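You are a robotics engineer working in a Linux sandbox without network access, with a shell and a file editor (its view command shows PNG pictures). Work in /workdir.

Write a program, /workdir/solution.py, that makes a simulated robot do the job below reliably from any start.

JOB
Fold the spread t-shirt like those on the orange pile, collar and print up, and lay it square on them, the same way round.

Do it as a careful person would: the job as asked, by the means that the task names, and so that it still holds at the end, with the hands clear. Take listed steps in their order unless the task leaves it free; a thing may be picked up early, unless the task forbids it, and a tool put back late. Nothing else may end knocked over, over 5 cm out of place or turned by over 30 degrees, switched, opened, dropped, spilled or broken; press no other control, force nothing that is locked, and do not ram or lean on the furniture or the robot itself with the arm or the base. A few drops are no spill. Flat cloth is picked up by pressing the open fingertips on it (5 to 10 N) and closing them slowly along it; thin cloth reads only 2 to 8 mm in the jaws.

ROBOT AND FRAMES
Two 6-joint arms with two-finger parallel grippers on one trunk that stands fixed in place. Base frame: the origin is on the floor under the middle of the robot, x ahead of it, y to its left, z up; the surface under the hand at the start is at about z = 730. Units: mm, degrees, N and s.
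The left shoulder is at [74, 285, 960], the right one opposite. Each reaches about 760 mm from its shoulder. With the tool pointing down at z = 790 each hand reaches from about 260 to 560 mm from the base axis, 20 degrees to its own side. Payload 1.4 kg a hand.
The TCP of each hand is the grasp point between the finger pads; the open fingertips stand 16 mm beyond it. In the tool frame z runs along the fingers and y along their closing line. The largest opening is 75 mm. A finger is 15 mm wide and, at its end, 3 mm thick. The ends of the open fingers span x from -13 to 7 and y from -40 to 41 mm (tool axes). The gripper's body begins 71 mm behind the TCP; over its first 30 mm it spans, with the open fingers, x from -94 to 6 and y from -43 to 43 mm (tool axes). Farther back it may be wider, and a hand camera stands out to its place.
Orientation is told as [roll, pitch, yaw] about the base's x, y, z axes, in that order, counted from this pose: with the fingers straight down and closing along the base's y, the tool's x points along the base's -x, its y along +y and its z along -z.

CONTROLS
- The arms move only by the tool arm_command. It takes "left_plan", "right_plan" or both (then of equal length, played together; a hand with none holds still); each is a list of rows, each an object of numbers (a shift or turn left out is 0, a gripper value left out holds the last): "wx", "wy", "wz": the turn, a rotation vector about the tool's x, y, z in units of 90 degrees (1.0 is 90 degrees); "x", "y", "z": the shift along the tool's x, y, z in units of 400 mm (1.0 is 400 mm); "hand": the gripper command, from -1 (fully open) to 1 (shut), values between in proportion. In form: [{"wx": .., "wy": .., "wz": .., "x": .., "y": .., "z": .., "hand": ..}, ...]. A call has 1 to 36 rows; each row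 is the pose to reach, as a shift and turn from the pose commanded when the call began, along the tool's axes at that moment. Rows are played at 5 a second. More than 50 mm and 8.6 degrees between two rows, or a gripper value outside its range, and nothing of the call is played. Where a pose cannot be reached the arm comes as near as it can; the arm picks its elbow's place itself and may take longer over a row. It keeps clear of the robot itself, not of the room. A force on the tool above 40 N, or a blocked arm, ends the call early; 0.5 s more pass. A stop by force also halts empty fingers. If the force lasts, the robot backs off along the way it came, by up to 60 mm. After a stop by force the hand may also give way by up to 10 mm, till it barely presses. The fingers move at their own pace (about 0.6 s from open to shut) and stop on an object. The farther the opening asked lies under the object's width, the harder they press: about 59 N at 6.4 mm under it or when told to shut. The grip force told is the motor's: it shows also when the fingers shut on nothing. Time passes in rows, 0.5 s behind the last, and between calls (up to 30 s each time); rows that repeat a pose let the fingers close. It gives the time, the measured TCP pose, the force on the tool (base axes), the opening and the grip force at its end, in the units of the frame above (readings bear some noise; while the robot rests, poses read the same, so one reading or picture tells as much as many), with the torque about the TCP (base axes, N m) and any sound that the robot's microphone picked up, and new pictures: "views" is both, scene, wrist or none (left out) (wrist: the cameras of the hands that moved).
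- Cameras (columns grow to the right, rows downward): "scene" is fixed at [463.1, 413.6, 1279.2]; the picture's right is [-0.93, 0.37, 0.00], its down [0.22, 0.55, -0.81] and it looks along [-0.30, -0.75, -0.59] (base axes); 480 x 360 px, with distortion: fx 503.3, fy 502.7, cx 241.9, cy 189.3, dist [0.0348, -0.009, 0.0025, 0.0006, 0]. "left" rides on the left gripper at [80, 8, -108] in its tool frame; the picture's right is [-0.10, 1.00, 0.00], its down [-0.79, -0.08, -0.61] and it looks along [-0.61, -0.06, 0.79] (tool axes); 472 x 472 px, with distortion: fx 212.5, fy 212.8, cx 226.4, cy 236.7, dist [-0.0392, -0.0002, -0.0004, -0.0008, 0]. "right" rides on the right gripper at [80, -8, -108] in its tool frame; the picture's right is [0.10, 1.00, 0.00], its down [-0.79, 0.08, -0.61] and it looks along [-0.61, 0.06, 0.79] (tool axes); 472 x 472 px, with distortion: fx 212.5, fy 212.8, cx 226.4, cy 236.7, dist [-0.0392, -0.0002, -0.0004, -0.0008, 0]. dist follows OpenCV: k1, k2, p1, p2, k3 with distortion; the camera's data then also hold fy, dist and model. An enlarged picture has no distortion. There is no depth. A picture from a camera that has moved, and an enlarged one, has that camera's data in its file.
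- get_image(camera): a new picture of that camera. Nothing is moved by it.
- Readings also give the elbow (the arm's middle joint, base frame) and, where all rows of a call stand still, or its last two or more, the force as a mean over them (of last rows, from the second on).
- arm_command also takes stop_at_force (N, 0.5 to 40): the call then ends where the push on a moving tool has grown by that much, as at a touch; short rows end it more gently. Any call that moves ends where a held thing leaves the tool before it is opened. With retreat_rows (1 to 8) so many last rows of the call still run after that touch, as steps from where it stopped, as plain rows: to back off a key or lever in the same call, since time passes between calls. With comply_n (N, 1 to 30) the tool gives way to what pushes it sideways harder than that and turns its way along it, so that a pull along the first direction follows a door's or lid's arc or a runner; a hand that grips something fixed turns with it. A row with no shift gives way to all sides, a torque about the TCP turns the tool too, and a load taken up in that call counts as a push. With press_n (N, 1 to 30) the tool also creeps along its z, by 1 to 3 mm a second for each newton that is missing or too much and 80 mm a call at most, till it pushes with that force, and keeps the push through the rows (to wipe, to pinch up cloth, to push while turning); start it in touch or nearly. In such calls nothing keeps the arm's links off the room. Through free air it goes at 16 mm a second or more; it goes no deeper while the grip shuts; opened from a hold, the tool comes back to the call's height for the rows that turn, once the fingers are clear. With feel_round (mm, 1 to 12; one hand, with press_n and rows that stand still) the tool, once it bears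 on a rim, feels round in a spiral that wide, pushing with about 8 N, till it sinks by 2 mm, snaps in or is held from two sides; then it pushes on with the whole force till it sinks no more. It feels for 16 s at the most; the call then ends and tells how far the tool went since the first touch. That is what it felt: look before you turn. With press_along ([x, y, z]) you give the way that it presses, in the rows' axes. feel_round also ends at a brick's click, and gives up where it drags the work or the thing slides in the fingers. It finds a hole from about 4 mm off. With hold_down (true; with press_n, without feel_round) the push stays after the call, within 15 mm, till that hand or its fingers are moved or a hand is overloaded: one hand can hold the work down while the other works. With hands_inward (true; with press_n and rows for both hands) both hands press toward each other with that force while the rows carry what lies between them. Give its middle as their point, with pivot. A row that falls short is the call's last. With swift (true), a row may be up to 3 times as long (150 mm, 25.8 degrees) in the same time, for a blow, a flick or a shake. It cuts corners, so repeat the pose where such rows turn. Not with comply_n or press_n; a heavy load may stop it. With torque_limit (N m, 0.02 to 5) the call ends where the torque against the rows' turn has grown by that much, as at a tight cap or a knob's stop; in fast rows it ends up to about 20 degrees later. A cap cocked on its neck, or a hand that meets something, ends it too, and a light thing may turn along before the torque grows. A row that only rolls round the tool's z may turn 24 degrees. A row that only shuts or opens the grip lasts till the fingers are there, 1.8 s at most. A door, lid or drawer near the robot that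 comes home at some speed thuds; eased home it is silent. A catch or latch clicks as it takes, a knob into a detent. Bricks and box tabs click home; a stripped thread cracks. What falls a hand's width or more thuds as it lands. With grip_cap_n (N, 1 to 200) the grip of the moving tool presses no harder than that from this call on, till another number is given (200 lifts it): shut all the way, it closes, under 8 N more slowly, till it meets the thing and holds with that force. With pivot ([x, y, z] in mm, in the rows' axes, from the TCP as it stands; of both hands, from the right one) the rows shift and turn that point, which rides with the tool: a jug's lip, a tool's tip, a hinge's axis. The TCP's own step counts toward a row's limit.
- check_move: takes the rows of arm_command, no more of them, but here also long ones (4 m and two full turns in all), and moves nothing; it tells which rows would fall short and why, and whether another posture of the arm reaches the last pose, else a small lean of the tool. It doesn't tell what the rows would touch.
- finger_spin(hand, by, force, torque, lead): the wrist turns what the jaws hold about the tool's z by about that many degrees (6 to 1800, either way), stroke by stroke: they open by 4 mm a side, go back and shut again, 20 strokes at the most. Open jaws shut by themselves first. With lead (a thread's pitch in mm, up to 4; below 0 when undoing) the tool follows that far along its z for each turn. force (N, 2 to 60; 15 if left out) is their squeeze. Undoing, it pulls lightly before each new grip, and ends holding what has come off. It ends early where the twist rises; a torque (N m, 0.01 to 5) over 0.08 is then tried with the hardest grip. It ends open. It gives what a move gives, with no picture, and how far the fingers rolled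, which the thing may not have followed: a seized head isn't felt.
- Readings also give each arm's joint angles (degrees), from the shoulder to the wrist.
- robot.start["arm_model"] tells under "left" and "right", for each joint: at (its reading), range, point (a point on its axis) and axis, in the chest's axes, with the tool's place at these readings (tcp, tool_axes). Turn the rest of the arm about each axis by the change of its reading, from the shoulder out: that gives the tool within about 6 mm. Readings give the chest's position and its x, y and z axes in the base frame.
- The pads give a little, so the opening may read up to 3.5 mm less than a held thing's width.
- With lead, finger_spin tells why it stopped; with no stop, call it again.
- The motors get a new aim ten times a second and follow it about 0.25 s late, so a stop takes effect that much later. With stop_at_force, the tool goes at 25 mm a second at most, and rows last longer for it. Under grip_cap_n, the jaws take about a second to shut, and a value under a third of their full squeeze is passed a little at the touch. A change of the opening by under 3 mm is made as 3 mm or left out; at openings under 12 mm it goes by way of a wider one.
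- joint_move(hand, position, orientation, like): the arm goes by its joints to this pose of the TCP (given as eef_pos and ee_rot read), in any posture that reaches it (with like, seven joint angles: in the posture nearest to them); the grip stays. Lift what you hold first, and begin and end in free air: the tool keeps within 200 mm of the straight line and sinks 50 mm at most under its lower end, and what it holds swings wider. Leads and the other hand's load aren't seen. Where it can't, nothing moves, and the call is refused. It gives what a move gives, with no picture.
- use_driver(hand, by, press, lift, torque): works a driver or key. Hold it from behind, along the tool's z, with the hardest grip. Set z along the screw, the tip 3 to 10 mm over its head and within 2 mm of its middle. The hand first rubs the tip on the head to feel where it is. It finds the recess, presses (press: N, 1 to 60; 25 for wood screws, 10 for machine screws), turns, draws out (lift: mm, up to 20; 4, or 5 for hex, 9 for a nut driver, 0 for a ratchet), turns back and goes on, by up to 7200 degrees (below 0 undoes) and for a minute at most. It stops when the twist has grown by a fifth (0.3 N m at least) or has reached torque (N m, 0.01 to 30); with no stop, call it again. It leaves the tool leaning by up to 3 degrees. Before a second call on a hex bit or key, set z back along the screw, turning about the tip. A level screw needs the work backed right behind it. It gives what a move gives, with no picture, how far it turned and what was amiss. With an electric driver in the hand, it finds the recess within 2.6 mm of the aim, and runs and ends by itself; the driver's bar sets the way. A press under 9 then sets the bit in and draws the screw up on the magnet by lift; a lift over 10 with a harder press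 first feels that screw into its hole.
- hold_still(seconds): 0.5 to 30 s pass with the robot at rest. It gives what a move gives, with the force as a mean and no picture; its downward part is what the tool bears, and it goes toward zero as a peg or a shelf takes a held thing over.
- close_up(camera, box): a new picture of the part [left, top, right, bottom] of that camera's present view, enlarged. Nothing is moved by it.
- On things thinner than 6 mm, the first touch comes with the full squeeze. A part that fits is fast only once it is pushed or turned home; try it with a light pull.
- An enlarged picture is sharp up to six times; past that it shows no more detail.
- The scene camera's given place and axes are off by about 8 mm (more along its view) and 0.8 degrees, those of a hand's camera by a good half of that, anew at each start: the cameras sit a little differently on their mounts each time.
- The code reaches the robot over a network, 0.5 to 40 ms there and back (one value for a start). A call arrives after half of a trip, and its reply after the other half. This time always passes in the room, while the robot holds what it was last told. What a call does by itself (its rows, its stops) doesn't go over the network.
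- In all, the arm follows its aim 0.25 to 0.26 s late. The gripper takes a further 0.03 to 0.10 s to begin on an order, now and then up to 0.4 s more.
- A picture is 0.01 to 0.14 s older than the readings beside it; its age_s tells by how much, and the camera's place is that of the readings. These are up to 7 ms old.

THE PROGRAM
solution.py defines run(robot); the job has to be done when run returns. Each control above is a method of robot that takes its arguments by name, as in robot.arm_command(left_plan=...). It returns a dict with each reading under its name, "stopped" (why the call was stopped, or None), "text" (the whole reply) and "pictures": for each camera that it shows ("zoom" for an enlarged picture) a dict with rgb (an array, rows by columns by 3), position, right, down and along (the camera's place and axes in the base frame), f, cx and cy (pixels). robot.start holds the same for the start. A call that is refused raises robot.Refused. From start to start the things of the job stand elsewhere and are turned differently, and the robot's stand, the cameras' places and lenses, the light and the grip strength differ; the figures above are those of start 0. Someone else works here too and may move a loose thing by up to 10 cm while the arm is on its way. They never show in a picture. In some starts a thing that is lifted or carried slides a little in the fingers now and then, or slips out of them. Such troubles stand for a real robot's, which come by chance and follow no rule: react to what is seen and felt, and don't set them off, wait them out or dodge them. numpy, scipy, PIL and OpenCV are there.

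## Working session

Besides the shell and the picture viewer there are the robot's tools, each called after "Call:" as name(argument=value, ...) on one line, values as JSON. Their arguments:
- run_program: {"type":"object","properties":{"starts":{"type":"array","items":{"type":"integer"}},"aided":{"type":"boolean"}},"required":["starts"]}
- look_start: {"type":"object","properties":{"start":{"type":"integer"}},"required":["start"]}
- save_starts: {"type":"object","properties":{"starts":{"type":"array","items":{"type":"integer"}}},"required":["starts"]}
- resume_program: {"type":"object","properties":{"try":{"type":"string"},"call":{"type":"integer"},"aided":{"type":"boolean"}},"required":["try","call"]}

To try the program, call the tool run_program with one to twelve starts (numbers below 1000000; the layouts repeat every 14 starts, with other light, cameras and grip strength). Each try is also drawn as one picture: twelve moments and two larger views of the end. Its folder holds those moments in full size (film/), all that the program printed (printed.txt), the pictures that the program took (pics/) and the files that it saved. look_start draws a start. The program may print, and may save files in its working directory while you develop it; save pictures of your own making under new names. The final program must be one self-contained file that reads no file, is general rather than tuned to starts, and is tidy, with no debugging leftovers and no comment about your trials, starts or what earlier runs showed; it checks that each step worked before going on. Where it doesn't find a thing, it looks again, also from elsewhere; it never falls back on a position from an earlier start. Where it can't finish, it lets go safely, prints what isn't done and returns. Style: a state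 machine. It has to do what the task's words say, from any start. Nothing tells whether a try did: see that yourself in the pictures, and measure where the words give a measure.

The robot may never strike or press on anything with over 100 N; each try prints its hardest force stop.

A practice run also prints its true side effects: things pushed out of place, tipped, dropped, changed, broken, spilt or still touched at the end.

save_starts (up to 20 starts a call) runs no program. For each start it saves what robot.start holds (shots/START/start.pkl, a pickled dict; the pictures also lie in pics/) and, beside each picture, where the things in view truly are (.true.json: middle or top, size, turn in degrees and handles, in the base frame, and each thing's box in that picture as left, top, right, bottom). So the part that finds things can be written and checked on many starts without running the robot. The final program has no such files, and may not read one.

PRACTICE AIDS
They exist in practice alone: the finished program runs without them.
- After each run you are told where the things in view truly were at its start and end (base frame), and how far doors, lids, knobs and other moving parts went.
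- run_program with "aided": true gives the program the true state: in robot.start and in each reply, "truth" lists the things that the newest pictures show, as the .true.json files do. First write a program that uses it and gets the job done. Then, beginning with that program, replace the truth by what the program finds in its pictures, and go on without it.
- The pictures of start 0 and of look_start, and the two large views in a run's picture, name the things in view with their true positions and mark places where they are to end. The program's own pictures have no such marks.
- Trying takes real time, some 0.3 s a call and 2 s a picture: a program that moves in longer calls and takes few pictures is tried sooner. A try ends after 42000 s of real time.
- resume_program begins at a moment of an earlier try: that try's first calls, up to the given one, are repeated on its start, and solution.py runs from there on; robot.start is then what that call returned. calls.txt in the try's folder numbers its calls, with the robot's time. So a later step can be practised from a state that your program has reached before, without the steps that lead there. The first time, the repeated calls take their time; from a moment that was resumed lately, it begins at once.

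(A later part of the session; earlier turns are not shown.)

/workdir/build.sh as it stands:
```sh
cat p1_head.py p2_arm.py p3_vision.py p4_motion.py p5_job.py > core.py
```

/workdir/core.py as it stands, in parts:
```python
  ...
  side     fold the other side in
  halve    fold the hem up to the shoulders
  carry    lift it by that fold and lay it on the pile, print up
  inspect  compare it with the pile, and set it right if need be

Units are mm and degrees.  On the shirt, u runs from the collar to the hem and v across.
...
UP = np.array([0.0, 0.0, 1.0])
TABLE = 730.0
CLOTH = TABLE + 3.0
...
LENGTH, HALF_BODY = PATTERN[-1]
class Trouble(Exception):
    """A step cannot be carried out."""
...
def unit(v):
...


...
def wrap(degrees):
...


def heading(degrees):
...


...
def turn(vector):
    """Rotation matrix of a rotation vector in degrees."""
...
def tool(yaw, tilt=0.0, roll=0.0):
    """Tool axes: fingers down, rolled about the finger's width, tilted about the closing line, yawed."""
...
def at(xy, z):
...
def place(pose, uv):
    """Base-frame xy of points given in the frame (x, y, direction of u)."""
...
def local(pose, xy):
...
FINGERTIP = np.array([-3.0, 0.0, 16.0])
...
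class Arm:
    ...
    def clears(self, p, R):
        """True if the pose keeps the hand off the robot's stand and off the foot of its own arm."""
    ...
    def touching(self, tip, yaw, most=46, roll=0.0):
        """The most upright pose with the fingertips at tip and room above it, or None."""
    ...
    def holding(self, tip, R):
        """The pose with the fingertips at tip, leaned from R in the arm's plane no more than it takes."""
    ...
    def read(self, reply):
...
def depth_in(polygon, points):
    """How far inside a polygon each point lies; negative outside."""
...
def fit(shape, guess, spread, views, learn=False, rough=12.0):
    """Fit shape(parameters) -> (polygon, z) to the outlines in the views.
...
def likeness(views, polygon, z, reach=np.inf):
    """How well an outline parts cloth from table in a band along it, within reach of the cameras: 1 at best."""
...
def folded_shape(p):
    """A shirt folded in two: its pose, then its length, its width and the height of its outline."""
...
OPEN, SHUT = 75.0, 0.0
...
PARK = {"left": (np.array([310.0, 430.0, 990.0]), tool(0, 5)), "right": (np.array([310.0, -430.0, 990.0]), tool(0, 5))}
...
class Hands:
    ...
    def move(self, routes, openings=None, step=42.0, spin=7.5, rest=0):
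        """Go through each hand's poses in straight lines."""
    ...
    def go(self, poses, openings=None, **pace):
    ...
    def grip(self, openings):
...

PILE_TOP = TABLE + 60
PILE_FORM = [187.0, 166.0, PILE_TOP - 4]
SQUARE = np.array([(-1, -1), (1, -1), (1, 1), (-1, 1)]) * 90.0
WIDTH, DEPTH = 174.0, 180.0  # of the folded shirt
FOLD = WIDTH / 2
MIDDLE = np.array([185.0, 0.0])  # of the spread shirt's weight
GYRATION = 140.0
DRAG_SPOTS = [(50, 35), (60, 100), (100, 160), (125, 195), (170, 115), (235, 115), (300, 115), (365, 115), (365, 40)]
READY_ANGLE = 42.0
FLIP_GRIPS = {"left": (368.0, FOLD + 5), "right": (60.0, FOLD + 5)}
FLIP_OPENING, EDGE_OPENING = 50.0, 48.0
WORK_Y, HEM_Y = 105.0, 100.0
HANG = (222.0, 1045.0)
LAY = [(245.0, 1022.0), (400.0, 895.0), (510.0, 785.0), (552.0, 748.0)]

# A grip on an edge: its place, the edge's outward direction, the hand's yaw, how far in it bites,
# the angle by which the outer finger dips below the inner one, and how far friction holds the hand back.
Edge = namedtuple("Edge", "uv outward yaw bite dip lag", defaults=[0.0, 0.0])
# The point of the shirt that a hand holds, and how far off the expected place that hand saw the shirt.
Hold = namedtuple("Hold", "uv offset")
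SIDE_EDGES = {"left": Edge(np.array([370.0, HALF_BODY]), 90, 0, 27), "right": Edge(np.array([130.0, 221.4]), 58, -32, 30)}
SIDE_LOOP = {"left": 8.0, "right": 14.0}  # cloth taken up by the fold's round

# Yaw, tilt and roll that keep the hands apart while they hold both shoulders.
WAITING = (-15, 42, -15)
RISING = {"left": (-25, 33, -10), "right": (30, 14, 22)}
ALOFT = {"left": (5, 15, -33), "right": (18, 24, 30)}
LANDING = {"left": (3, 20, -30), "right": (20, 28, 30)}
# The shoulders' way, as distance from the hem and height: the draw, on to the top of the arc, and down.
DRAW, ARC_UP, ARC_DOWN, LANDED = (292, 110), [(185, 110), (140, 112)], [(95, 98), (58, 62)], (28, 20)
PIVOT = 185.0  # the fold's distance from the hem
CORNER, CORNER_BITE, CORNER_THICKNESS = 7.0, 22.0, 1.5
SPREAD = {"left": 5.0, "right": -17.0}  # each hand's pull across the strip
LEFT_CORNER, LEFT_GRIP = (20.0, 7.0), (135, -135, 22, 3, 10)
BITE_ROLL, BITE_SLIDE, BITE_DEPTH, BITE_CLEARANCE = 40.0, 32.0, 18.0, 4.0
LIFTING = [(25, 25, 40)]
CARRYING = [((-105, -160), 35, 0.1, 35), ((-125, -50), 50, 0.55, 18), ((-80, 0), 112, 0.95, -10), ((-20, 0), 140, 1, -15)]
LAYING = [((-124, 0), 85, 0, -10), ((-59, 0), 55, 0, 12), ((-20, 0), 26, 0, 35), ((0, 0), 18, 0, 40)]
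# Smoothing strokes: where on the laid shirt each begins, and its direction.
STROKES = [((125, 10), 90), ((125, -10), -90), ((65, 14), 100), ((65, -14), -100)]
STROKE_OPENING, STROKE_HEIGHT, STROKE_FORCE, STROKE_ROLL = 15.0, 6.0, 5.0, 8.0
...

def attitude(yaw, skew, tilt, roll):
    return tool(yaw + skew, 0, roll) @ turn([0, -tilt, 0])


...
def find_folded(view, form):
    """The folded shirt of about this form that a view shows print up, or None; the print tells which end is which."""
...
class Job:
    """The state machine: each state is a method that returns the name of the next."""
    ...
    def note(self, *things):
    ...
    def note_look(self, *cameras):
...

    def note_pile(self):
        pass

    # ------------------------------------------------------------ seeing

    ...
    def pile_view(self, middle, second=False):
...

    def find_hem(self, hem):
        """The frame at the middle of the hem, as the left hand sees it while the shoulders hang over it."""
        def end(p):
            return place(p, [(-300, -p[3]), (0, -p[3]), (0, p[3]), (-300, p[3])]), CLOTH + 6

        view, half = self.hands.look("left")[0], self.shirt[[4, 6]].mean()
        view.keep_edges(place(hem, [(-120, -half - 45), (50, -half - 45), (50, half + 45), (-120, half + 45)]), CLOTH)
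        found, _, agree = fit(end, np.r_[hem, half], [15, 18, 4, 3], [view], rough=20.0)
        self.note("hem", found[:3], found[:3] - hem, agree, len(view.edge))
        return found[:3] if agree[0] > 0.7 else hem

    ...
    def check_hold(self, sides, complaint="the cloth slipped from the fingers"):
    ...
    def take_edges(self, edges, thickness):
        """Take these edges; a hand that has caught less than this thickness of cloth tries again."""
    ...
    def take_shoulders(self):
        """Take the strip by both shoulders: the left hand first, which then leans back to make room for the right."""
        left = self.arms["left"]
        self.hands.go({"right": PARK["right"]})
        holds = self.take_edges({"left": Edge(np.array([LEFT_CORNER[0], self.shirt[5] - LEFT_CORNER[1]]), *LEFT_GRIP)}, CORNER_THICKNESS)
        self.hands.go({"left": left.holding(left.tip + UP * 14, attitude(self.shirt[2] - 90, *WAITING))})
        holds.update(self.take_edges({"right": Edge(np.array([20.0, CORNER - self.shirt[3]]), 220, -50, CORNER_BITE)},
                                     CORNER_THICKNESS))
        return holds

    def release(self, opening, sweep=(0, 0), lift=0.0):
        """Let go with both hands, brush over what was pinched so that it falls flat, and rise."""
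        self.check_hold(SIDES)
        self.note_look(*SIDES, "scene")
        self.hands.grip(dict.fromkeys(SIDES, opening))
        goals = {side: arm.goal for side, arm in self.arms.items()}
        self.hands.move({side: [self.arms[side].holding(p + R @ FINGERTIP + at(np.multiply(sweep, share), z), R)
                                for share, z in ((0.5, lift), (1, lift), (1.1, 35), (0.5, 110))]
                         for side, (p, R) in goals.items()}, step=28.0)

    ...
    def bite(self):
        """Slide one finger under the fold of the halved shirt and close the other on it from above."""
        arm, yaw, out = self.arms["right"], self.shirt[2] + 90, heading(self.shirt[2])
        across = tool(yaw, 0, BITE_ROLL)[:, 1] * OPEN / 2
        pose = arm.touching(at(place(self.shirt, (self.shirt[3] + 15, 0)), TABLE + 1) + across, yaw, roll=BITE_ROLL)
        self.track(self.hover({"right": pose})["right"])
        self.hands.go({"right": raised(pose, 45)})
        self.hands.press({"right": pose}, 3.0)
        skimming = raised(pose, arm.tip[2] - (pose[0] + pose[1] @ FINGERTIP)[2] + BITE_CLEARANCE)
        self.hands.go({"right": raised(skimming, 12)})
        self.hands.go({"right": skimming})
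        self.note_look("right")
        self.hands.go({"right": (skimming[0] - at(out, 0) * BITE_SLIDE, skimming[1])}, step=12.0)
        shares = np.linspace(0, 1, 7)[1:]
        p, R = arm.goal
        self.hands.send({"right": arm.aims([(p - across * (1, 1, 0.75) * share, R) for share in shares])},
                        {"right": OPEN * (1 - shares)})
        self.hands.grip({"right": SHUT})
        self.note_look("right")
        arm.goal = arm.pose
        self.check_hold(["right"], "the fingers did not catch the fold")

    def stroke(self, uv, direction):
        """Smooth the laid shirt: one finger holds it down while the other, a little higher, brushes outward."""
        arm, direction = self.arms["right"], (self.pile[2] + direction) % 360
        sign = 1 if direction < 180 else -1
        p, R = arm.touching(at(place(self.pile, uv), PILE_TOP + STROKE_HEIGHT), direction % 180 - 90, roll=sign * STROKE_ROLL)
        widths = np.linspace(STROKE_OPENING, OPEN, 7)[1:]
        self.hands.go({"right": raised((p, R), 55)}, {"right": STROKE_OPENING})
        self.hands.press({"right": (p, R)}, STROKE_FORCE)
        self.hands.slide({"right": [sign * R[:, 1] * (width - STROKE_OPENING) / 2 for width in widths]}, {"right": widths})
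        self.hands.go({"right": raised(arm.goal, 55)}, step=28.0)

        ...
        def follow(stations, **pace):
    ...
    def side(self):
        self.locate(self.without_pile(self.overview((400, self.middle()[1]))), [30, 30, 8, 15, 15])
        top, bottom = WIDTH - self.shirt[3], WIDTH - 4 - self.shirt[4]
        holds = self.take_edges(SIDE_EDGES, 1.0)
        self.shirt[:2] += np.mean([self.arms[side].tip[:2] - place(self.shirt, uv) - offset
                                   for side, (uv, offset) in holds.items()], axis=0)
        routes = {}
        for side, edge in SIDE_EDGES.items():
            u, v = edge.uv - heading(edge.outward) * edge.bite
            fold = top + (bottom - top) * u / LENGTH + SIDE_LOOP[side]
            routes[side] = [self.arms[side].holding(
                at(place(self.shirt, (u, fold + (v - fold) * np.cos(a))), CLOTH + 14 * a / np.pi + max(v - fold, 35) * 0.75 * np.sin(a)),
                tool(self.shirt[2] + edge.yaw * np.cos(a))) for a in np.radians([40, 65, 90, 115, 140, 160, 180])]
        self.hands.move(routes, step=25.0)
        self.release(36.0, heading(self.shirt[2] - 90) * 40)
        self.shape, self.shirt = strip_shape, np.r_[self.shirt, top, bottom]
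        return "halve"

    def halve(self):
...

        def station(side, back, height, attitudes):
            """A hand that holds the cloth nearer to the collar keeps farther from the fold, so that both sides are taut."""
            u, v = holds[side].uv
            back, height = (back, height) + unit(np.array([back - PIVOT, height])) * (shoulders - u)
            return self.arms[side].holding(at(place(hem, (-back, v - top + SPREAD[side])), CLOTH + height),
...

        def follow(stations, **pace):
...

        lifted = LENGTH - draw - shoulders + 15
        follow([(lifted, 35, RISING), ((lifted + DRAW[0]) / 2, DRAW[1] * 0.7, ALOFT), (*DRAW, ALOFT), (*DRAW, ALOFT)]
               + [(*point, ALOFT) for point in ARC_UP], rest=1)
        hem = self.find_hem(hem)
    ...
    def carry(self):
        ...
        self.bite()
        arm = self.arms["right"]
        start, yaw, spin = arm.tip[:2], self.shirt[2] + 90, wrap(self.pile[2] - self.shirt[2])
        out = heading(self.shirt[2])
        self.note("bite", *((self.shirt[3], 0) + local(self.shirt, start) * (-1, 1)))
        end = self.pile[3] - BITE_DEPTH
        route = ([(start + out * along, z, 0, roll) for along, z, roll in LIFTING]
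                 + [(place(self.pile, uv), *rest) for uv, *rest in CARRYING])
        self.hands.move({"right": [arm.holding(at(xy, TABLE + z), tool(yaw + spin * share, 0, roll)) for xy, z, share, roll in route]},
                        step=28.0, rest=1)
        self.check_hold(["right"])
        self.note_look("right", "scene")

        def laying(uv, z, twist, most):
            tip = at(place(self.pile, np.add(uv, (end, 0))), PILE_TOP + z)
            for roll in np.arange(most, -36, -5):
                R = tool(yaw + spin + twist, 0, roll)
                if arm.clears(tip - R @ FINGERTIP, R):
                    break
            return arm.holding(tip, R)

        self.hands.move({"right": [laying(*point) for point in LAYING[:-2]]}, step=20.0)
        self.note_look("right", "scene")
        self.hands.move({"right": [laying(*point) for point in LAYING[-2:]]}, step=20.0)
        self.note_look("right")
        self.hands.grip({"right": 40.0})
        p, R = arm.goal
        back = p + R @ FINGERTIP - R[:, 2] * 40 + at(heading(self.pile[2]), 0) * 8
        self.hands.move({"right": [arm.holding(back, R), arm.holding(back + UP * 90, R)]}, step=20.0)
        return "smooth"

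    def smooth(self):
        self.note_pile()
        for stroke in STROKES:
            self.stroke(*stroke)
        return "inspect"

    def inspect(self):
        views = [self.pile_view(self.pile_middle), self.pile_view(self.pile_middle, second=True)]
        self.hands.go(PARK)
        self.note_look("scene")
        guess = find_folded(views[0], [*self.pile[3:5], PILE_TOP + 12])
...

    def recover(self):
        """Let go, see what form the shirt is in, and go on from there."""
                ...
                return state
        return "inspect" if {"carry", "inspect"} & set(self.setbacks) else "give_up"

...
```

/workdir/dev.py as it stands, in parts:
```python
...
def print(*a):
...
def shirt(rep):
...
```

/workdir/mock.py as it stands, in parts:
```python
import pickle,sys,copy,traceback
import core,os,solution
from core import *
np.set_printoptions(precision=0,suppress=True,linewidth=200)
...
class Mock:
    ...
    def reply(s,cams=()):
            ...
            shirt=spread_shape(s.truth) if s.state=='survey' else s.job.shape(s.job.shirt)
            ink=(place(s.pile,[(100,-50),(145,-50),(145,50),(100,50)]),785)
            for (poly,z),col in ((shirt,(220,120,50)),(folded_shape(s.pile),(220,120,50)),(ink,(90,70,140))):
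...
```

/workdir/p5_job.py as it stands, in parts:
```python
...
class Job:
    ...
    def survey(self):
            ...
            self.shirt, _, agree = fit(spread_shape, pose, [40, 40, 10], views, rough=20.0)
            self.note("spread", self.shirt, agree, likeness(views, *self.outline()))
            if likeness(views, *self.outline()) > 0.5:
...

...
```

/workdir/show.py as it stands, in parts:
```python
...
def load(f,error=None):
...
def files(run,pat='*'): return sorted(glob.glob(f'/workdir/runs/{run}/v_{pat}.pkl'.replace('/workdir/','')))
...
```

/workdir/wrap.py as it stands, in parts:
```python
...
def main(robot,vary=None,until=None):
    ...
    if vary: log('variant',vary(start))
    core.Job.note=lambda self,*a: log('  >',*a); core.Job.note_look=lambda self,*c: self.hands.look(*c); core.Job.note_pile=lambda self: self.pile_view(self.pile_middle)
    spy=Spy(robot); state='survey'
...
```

```bash
cd /workdir && cp p5_job.py tmp/p5_024.py && python - <<'E'
s=open('p5_job.py').read()
def rep(a,b):
    global s
    assert s.count(a)==1,(s.count(a),a)
    s=s.replace(a,b)
head=s[s.index('PILE_TOP = TABLE + 60'):s.index('def attitude(')]
new='''PILE_TOP = TABLE + 60
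PILE_FORM = [187.0, 166.0, PILE_TOP - 4]
SQUARE = np.array([(-1, -1), (1, -1), (1, 1), (-1, 1)]) * 90.0
WIDTH, DEPTH, THICKNESS = 171.0, 182.0, 32.0  # of the folded shirt
FOLD = WIDTH / 2
TOLERANCE = 25.0
SURVEY_SPOTS = [(440, 30), (490, 110), (400, -50)]
PILE_SPOTS = [(360, -420), (460, -320), (330, -550)]
MOST_DRAGS, MOST_SETBACKS = 8, 5

# Sliding the spread shirt: the middle of its weight, its radius of gyration, and where a fingertip may drag it.
MIDDLE, GYRATION = np.array([185.0, 0.0]), 140.0
DRAG_SPOTS = [(50, 35), (60, 100), (100, 160), (125, 195), (170, 115), (235, 115), (300, 115), (365, 115), (365, 40)]
READY_ANGLE = 42.0

# Turning it over: the grips on the fold line, and the hands' way as (x, z) on either side of y = WORK_Y.
FLIP_GRIPS, FLIP_OPENING = {"left": (368.0, FOLD + 5), "right": (60.0, FOLD + 5)}, 50.0
WORK_Y = 105.0
HANG = (222.0, 1045.0)
LAY = [(245.0, 1022.0), (400.0, 895.0), (510.0, 785.0), (552.0, 748.0)]

# A grip on an edge: its place, the edge's outward direction, the hand's yaw, how far in it bites,
# the angle by which the outer finger dips below the inner one, and how far friction holds the hand back.
Edge = namedtuple("Edge", "uv outward yaw bite dip lag", defaults=[0.0, 0.0])
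# The point of the shirt that a hand holds, and how far off the expected place that hand saw the shirt.
Hold = namedtuple("Hold", "uv offset")
EDGE_OPENING = 48.0
SIDE_EDGES = {"left": Edge(np.array([370.0, HALF_BODY]), 90, 0, 27), "right": Edge(np.array([130.0, 221.4]), 58, -32, 30)}
SIDE_LOOP = {"left": 8.0, "right": 14.0}  # cloth taken up by the fold's round

# Halving: the grips on the shoulders, with v counted from the side fold.
SHOULDER_EDGES = {"left": Edge(np.array([20.0, -7.0]), 135, -135, 22, 3, 10), "right": Edge(np.array([20.0, 7.0]), 220, -50, 22)}
# Yaw, tilt and roll that keep the hands apart while they hold both shoulders.
WAITING = (-15, 42, -15)
RISING = {"left": (-25, 33, -10), "right": (30, 14, 22)}
ALOFT = {"left": (5, 15, -33), "right": (18, 24, 30)}
LANDING = {"left": (3, 20, -30), "right": (20, 28, 30)}
# The shoulders' way, as distance from the hem and height: the draw, on to the top of the arc, and down.
DRAW, ARC_UP, ARC_DOWN, LANDED = (292, 110), [(185, 110), (140, 112)], [(95, 98), (60, 62)], (32, 20)
HEM_Y = 100.0  # the hem is drawn this far, into both hands' reach
LEAD = {"left": -5.0, "right": 5.0}  # each hand's pull along the strip in the draw
SPREAD = {"left": 5.0, "right": -17.0}  # each hand's pull across the strip, which keeps it taut

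# Carrying: the bite on the fold, then the way as place, height, twist and roll of the hand.
BITE_ROLL, BITE_SLIDE, BITE_DEPTH, BITE_CLEARANCE = 40.0, 32.0, 18.0, 4.0
# Places count from the pile's collar, heights from the table; the twist is a share of the whole turn.
CARRYING = [((-105, -160), 35, 0.1, 35), ((-125, -45), 50, 0.55, 18), ((-80, 7), 112, 0.95, -10), ((-20, 7), 140, 1, -15)]
# Places count from the last one, heights from the pile's top.
LAYING = [((-124, 7), 85, -10), ((-59, 7), 55, 12), ((-20, 7), 26, 35), ((0, 7), 18, 40)]
TRAIL = 4.0  # degrees by which the shirt trails the turning hand

# Smoothing: where on the laid shirt each stroke begins, and its direction.
STROKES = [((125, 10), 90), ((125, -10), -90), ((65, 14), 100), ((65, -14), -100)]
STROKE_OPENING, STROKE_HEIGHT, STROKE_FORCE, STROKE_ROLL = 15.0, 6.0, 5.0, 8.0

# The form that each state works on, its nominal sizes, and the directions in which it may lie.
FORMS = {"shift": (spread_shape, [], range(-180, 180, 6)),
         "side": (flipped_shape, [FOLD] * 2, range(60, 121, 6)),
         "halve": (strip_shape, [FOLD] * 4, range(60, 121, 6)),
         "carry": (folded_shape, [DEPTH, WIDTH, CLOTH + 12], range(-204, -59, 6))}
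LEFT_TO_DO = {**dict.fromkeys(("survey", "shift", "flip"), "the shirt is not folded"),
              **dict.fromkeys(("side", "halve"), "the shirt is only partly folded"),
              "carry": "the folded shirt is not on the pile",
              **dict.fromkeys(("smooth", "inspect"), "the shirt does not lie smooth and square on the pile")}


'''
s=s.replace(head,new)
rep('''    def note_pile(self):
        pass

''','')
rep('''    def find_hem(self, hem):''','''    def find_laid(self):
        """Measure the shirt that has been laid on the pile; the height of its outline tells it from those below."""
        views = [self.pile_view(self.pile_middle), self.pile_view(self.pile_middle, second=True)]
        guess = find_folded(views[0], [DEPTH, WIDTH, self.pile[5] + THICKNESS])
        if guess is None:
            raise Trouble("no print shows on top of the pile")
        laid = fit(folded_shape, guess, [20, 20, 8, 15, 15, 10], views, rough=20.0)[0]
        self.note("laid", laid - self.pile, likeness(views, *folded_shape(laid)))
        if laid[5] < self.pile[5] + THICKNESS / 2 or likeness(views, *folded_shape(laid)) < 0.7:
            raise Trouble("no folded shirt has come to lie on the pile")
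        return laid

    def find_hem(self, hem):''')
rep(s[s.index('        left = self.arms["left"]\n        self.hands.go({"right": PARK'):s.index('    def release(')],'''        def take(side, fold):
            edge = SHOULDER_EDGES[side]
            return self.take_edges({side: edge._replace(uv=edge.uv + (0, fold))}, 1.5)

        left = self.arms["left"]
        self.hands.go({"right": PARK["right"]})
        holds = take("left", self.shirt[5])
        self.hands.go({"left": left.holding(left.tip + UP * 14, attitude(self.shirt[2] - 90, *WAITING))})
        return {**holds, **take("right", -self.shirt[3])}

''')
rep('''        across = tool(yaw, 0, BITE_ROLL)[:, 1] * OPEN / 2
        pose = arm.touching(at(place(self.shirt, (self.shirt[3] + 15, 0)), TABLE + 1) + across, yaw, roll=BITE_ROLL)
''','''        across, spot = tool(yaw, 0, BITE_ROLL)[:, 1] * OPEN / 2, place(self.shirt, (self.shirt[3] + 15, 0))
        if depth_in(folded_shape(self.pile)[0], [spot])[0] > -35:
            raise Trouble("the fold lies too close to the pile")
        pose = arm.touching(at(spot, TABLE + 1) + across, yaw, roll=BITE_ROLL)
''')
rep('''    def stroke(self, uv, direction):
        """Smooth the laid shirt: one finger holds it down while the other, a little higher, brushes outward."""
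        arm, direction = self.arms["right"], (self.pile[2] + direction) % 360
        sign = 1 if direction < 180 else -1
        p, R = arm.touching(at(place(self.pile, uv), PILE_TOP + STROKE_HEIGHT), direction % 180 - 90, roll=sign * STROKE_ROLL)
''','''    def stroke(self, start, direction):
        """Smooth the laid shirt: one finger holds it down while the other, a little higher, brushes outward."""
        arm, sign = self.arms["right"], 1 if direction % 360 < 180 else -1
        pose = arm.touching(at(start, PILE_TOP + STROKE_HEIGHT), direction % 180 - 90, roll=sign * STROKE_ROLL)
        if pose is None:
            return
        p, R = pose
''')
rep('''        top, bottom = WIDTH - self.shirt[3], WIDTH - 4 - self.shirt[4]
''','''        top, bottom = np.clip(WIDTH - self.shirt[3:5] - (0, 4), FOLD - 9, (FOLD + 5, FOLD + 2))
''')
rep('''        def station(side, back, height, attitudes):''','''        def station(side, back, height, attitudes, lead=0):''')
rep('''(back, height) + unit(np.array([back - PIVOT, height])) * (shoulders - u)''','''(back, height) + unit(np.array([back - DEPTH, height])) * (shoulders - u + lead * LEAD[side])''')
rep('''        follow([(lifted, 35, RISING), ((lifted + DRAW[0]) / 2, DRAW[1] * 0.7, ALOFT), (*DRAW, ALOFT), (*DRAW, ALOFT)]
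''','''        follow([(lifted, 35, RISING, 1), ((lifted + DRAW[0]) / 2, DRAW[1] * 0.7, ALOFT, 1), (*DRAW, ALOFT, 1), (*DRAW, ALOFT, 1)]
''')
rep(s[s.index('        arm = self.arms["right"]\n        start, yaw, spin'):s.index('    def recover(self):')],'''        arm = self.arms["right"]
        yaw, spin = self.shirt[2] + 90, wrap(self.pile[2] - self.shirt[2]) - TRAIL
        self.note("bite", *((self.shirt[3], 0) + local(self.shirt, arm.tip[:2]) * (-1, 1)))
        route = ([(arm.tip[:2] + heading(self.shirt[2]) * 25, 25, 0, BITE_ROLL)]
                 + [(place(self.pile, uv), *rest) for uv, *rest in CARRYING])
        self.hands.move({"right": [arm.holding(at(xy, TABLE + z), tool(yaw + spin * share, 0, roll)) for xy, z, share, roll in route]},
                        step=28.0, rest=1)
        self.check_hold(["right"])
        self.note_look("right", "scene")

        def laying(uv, z, most):
            """The hand rolls toward the robot no farther than the robot's stand allows."""
            tip = at(place(self.pile, np.add(uv, (self.pile[3] - BITE_DEPTH, 0))), PILE_TOP + z)
            for roll in np.arange(most, -36, -5):
                R = tool(yaw + spin, 0, roll)
                if arm.clears(tip - R @ FINGERTIP, R):
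                    break
            return arm.holding(tip, R)

        self.hands.move({"right": [laying(*point) for point in LAYING]}, step=20.0)
        self.note_look("right", "scene")
        self.hands.grip({"right": 40.0})
        p, R = arm.goal
        back = p + R @ FINGERTIP - R[:, 2] * 40 + at(heading(self.pile[2]), 0) * 8
        self.hands.move({"right": [arm.holding(back, R), arm.holding(back + UP * 90, R)]}, step=20.0)
        return "smooth"

    def smooth(self):
        laid = self.find_laid()
        for uv, direction in STROKES:
            self.stroke(place(laid, uv), laid[2] + direction)
        return "inspect"

    def inspect(self):
        laid = self.find_laid()
        self.hands.go(PARK)
        self.note_look("scene")
        top, below = (local(self.pile, folded_shape(shirt)[0]) for shirt in (laid, self.pile))
        edges = np.abs(np.r_[top.min(0) - below.min(0), top.max(0) - below.max(0)]).max()
        size = np.abs(laid[3:5] - self.pile[3:5]).max()
        verdict = "Done" if max(edges, size) <= TOLERANCE else "Not done neatly"
        print(f"{verdict}: the shirt lies on the pile, its size off by {size:.0f} mm and its edges by up to {edges:.0f} mm")
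        return None

''')
rep('''{"carry", "inspect"} & set(self.setbacks)''','''{"carry", "smooth", "inspect"} & set(self.setbacks)''')
open('p5_job.py','w').write(s)
s=open('p1_head.py').read()
rep('''  halve    fold the hem up to the shoulders
  carry    lift it by that fold and lay it on the pile, print up
  inspect  compare it with the pile, and set it right if need be
''','''  halve    fold the shoulders over onto the hem, so that the print is up again
  carry    take it by that fold and draw it onto the pile
  smooth   stroke it flat
  inspect  compare it with the pile

A step that goes wrong leads to recover, which lets go, looks again and goes on from the form
that the shirt is in; if that does not help, give_up lets go and tells what is left to do.
''')
open('p1_head.py','w').write(s)
s=open('wrap.py').read()
rep("; core.Job.note_pile=lambda self: self.pile_view(self.pile_middle)","")
open('wrap.py','w').write(s)
E
cat build.sh; cat > final.py <<'E'
# core.py without the development hooks -> final_solution.py
import re
s=open('core.py').read()
s=re.sub(r'    def note(_look)?\(self, \*\w+\):\n        pass\n\n','',s)
s=re.sub(r'\n *self\.note(_look)?\(.*','',s)
assert 'note' not in s
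open('final_solution.py','w').write(s)
E
sh build.sh; python final.py; python -m pyflakes final_solution.py 2>&1 | head; grep -n "agree" final_solution.py; awk 'length>125' final_solution.py | wc -l; wc -l final_solution.py
```

```text
cat p1_head.py p2_arm.py p3_vision.py p4_motion.py p5_job.py > core.py
python3.13: No module named pyflakes
421:    the parameters, the calibration and each view's share of outline points that agree.
434:        normal_matrix, slope, agree = np.diag(weight), weight * (x - prior), []
459:            agree.append(np.sum(distance < 2.5 * noise) / max(near.sum(), 15))
461:    return x[:n], {arm: x[column[arm]:column[arm] + 12] for arm in arms}, np.array(agree)
841:        found, _, agree = fit(end, np.r_[hem, half], [15, 18, 4, 3], [view], rough=20.0)
842:        return found[:3] if agree[0] > 0.7 else hem
1015:            self.shirt, _, agree = fit(spread_shape, pose, [40, 40, 10], views, rough=20.0)
1024:        self.shirt, errors, agree = fit(spread_shape, self.shirt, [40, 40, 10], first + views, learn=True)
1025:        if any(share < 0.6 for share, view in zip(agree, first + views) if view.arm and len(view.edge) > 60):
1026:            raise Trouble("the pictures of the shirt do not agree")
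11
1205 final_solution.py
```

```bash
cd /workdir && sed -i 's/            self.shirt, _, agree = fit(spread_shape, pose, \[40, 40, 10\], views, rough=20.0)/            self.shirt = fit(spread_shape, pose, [40, 40, 10], views, rough=20.0)[0]/; s/self.note("spread", self.shirt, agree, /self.note("spread", self.shirt, /' p5_job.py && sh build.sh && python final.py && python - <<'E'
s=open('mock.py').read()
s=s.replace("""            ink=(place(s.pile,[(100,-50),(145,-50),(145,50),(100,50)]),785)""","""            if s.state in('smooth','inspect'): s.pile[5]=820; shirt=folded_shape(s.pile)
            ink=(place(s.pile,[(100,-50),(145,-50),(145,50),(100,50)]),s.pile[5])""")
s=s.replace("import core,os,solution","import core,os\nif os.environ.get('VARY'): import solution")
open('mock.py','w').write(s)
E
(python mock.py q 0 1 2 3 4 5 6 > tmp/m1.txt 2>&1 & python mock.py q 7 8 9 10 11 12 13 > tmp/m2.txt 2>&1; wait); cat tmp/m1.txt tmp/m2.txt | cut -c1-170 | grep -v "^Done"; grep -c "^Done" tmp/m1.txt tmp/m2.txt
cat > t30.py <<'E'
from show import *
import re
for d in sorted(glob.glob('runs/02[34]_start*')):
    fs=files(d[5:],'*inspect_right')
    if not fs: continue
    L=open(d+'/log.txt').read(); j=Job.__new__(Job); j.pile=np.array(re.findall(r'> pile \[(.*?)\]',L)[-1].split(),float); j.pile_middle=None; out=[]
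    j.note=lambda *a: out.append('z%+.0f like %.2f'%(a[1][5],a[2]))
    for pair in (fs,files(d[5:],'*carry_right')[:2]):
        it=iter(pair); j.pile_view=lambda *a,**k: load(next(it))
        try: j.find_laid(); out.append('ok')
        except Trouble as e: out.append('NO')
    print(d[5:],out)
E
python t30.py
```

```text
0 t=189 calls 127 pics 43 survey:46 shift:160 flip:74 side:53 halve:38 carry:315 smooth:535 inspect:533
1 t=188 calls 129 pics 43 survey:62 shift:170 flip:80 side:54 halve:36 carry:307 smooth:480 inspect:527
2 t=186 calls 127 pics 43 survey:48 shift:163 flip:83 side:58 halve:37 carry:303 smooth:498 inspect:525
3 t=184 calls 124 pics 43 survey:73 shift:173 flip:75 side:56 halve:38 carry:307 smooth:500 inspect:525
4 t=187 calls 126 pics 43 survey:47 shift:163 flip:69 side:55 halve:36 carry:317 smooth:499 inspect:533
5 t=183 calls 123 pics 43 survey:74 shift:172 flip:76 side:56 halve:37 carry:309 smooth:476 inspect:528
6 t=186 calls 126 pics 43 survey:82 shift:174 flip:56 side:57 halve:37 carry:299 smooth:502 inspect:525
7 t=187 calls 127 pics 43 survey:54 shift:167 flip:78 side:56 halve:33 carry:306 smooth:510 inspect:528
8 t=197 calls 135 pics 46 survey:58 shift:128 flip:76 side:54 halve:33 carry:299 smooth:466 inspect:530
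9 t=189 calls 128 pics 43 survey:46 shift:164 flip:86 side:57 halve:32 carry:295 smooth:506 inspect:533
10 t=193 calls 132 pics 43 survey:60 shift:169 flip:81 side:57 halve:32 carry:287 smooth:534 inspect:533
11 t=200 calls 137 pics 46 survey:67 shift:170 flip:102 side:55 halve:34 carry:298 smooth:469 inspect:528
12 t=188 calls 128 pics 43 survey:43 shift:163 flip:68 side:55 halve:33 carry:298 smooth:508 inspect:531
13 t=190 calls 129 pics 43 survey:40 shift:155 flip:81 side:56 halve:34 carry:293 smooth:504 inspect:533
tmp/m1.txt:7
tmp/m2.txt:7
023_start46 ['z+47 like 1.00', 'ok', 'z+27 like 1.00', 'ok']
023_start49 ['z+45 like 0.99', 'ok', 'z+27 like 1.00', 'ok']
023_start53 ['z+42 like 0.98', 'ok', 'z+23 like 1.00', 'ok']
023_start56 ['z+43 like 0.99', 'ok', 'z+27 like 1.00', 'ok']
023_start57 ['z+41 like 0.97', 'ok', 'z+21 like 1.00', 'ok']
023_start61 ['z+45 like 0.96', 'ok', 'z+22 like 1.00', 'ok']
023_start73 ['z+36 like 1.00', 'ok', 'z+24 like 1.00', 'ok']
023_start76 ['z+40 like 1.00', 'ok', 'z+24 like 1.00', 'ok']
023_start78 ['z+44 like 0.99', 'ok', 'z+27 like 1.00', 'ok']
023_start79 ['z+46 like 0.98', 'ok', 'z+26 like 1.00', 'ok']
023_start80 ['z+41 like 1.00', 'ok', 'z+25 like 1.00', 'ok']
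024_start30 ['z+45 like 1.00', 'ok', 'z+24 like 1.00', 'ok']
024_start87 ['z+42 like 1.00', 'ok', 'z+23 like 1.00', 'ok']
024_start88 ['z+42 like 1.00', 'ok', 'z+28 like 1.00', 'ok']
024_start89 ['z+40 like 0.99', 'ok', 'z+23 like 1.00', 'ok']
024_start90 ['z+43 like 1.00', 'ok', 'z+23 like 1.00', 'ok']
024_start91 ['z+41 like 0.99', 'ok', 'z+26 like 1.00', 'ok']
024_start92 ['z+43 like 0.99', 'ok', 'z+27 like 1.00', 'ok']
024_start93 ['z+50 like 0.98', 'ok', 'z+27 like 1.00', 'ok']
024_start94 ['z+43 like 1.00', 'ok', 'z+26 like 1.00', 'ok']
024_start95 ['z+45 like 0.98', 'ok', 'z+25 like 1.00', 'ok']
024_start96 ['z+49 like 0.99', 'ok', 'z+26 like 1.00', 'ok']
024_start97 ['z+50 like 1.00', 'ok', 'z+26 like 1.00', 'ok']
```

```bash
cd /workdir && python - <<'E'
s=open('p5_job.py').read()
old=s[s.index('    def find_laid(self):'):s.index('    def find_hem(self, hem):')]
new='''    def find_laid(self):
        """Measure the shirt that has been laid on the pile; it lies higher than those below, and so looks larger."""
        views = [self.pile_view(self.pile_middle), self.pile_view(self.pile_middle, second=True)]
        guess = find_folded(views[0], self.pile[3:] + (0, 0, THICKNESS))
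        if guess is None:
            raise Trouble("no print shows on top of the pile")
        rise = fit(folded_shape, guess, [20, 20, 8, 1, 1, 40], views, rough=20.0)[0][5] - self.pile[5]
        laid = fit(folded_shape, guess, [20, 20, 8, 15, 15, 1], views, rough=20.0)[0]
        self.note("laid", laid - self.pile, rise, likeness(views, *folded_shape(laid)))
        if rise < THICKNESS / 2 or likeness(views, *folded_shape(laid)) < 0.7:
            raise Trouble("no folded shirt has come to lie on the pile")
        return laid

'''
s=s.replace(old,new).replace("171.0, 182.0, 32.0","171.0, 182.0, 30.0"); open('p5_job.py','w').write(s)
s=open('t30.py').read().replace("'z%+.0f like %.2f'%(a[1][5],a[2])","'%+3.0f %+3.0f rise%+3.0f like %.2f'%(a[1][3],a[1][4],a[2],a[3])"); open('t30.py','w').write(s)
E
sh build.sh; python final.py; python t30.py
```

```text
023_start46 [' +5  +6 rise+40 like 0.99', 'ok', '-17 -16 rise +1 like 1.00', 'NO']
023_start49 [' +2  +4 rise+36 like 1.00', 'ok', '-17 -17 rise +1 like 1.00', 'NO']
023_start53 [' +6 +17 rise+48 like 0.99', 'ok', '-13 -17 rise -1 like 1.00', 'NO']
023_start56 ['+10 +13 rise+48 like 0.99', 'ok', '-13 -17 rise -1 like 1.00', 'NO']
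023_start57 [' +6  +5 rise+39 like 0.95', 'ok', '-17 -16 rise +0 like 1.00', 'NO']
023_start61 [' +3 +16 rise+43 like 0.96', 'ok', '-17 -16 rise +0 like 1.00', 'NO']
023_start73 [' -3  +6 rise+33 like 1.00', 'ok', '-17 -16 rise +0 like 1.00', 'NO']
023_start76 [' -7  +8 rise+32 like 1.00', 'ok', '-17 -16 rise +1 like 1.00', 'NO']
023_start78 [' +1  +3 rise+35 like 0.99', 'ok', '-16 -16 rise +1 like 1.00', 'NO']
023_start79 [' +4 +20 rise+50 like 0.97', 'ok', '-17 -16 rise +1 like 1.00', 'NO']
023_start80 [' +6  +6 rise+40 like 0.99', 'ok', '-13 -17 rise -1 like 1.00', 'NO']
024_start30 [' -6 +11 rise+34 like 1.00', 'ok', '-17 -16 rise +0 like 1.00', 'NO']
024_start87 [' -7 +19 rise+43 like 1.00', 'ok', '-17 -16 rise +0 like 1.00', 'NO']
024_start88 [' +1 +15 rise+43 like 1.00', 'ok', '-17 -16 rise +1 like 1.00', 'NO']
024_start89 [' -4 +16 rise+40 like 1.00', 'ok', '-17 -16 rise +1 like 1.00', 'NO']
024_start90 [' +4 +14 rise+45 like 1.00', 'ok', '-17 -16 rise +0 like 0.99', 'NO']
024_start91 [' -3 +17 rise+44 like 1.00', 'ok', '-17 -16 rise +1 like 1.00', 'NO']
024_start92 [' +7 +20 rise+52 like 0.99', 'ok', '-16 -16 rise +1 like 1.00', 'NO']
024_start93 [' -1 +22 rise+45 like 0.98', 'ok', '-17 -16 rise +0 like 1.00', 'NO']
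024_start94 [' -5 +23 rise+46 like 1.00', 'ok', '-14 -17 rise -0 like 0.99', 'NO']
024_start95 [' +1 +30 rise+43 like 0.98', 'ok', '-16 -16 rise +1 like 0.99', 'NO']
024_start96 [' +4 +16 rise+45 like 1.00', 'ok', '-17 -16 rise +1 like 1.00', 'NO']
024_start97 [' -4 +13 rise+37 like 1.00', 'ok', '-17 -16 rise +1 like 1.00', 'NO']
```

```bash
cd /workdir && sed -i 's/171.0, 182.0, 30.0/170.0, 182.0, 30.0/' p5_job.py && sh build.sh && python final.py && cp final_solution.py solution.py && cp solution.py tmp/sol_025.py && python -c "import solution" && grep -n "import \|open(" solution.py
```

```text
19:from collections import namedtuple
21:import cv2
22:import numpy as np
23:from scipy.spatial.transform import Rotation
```

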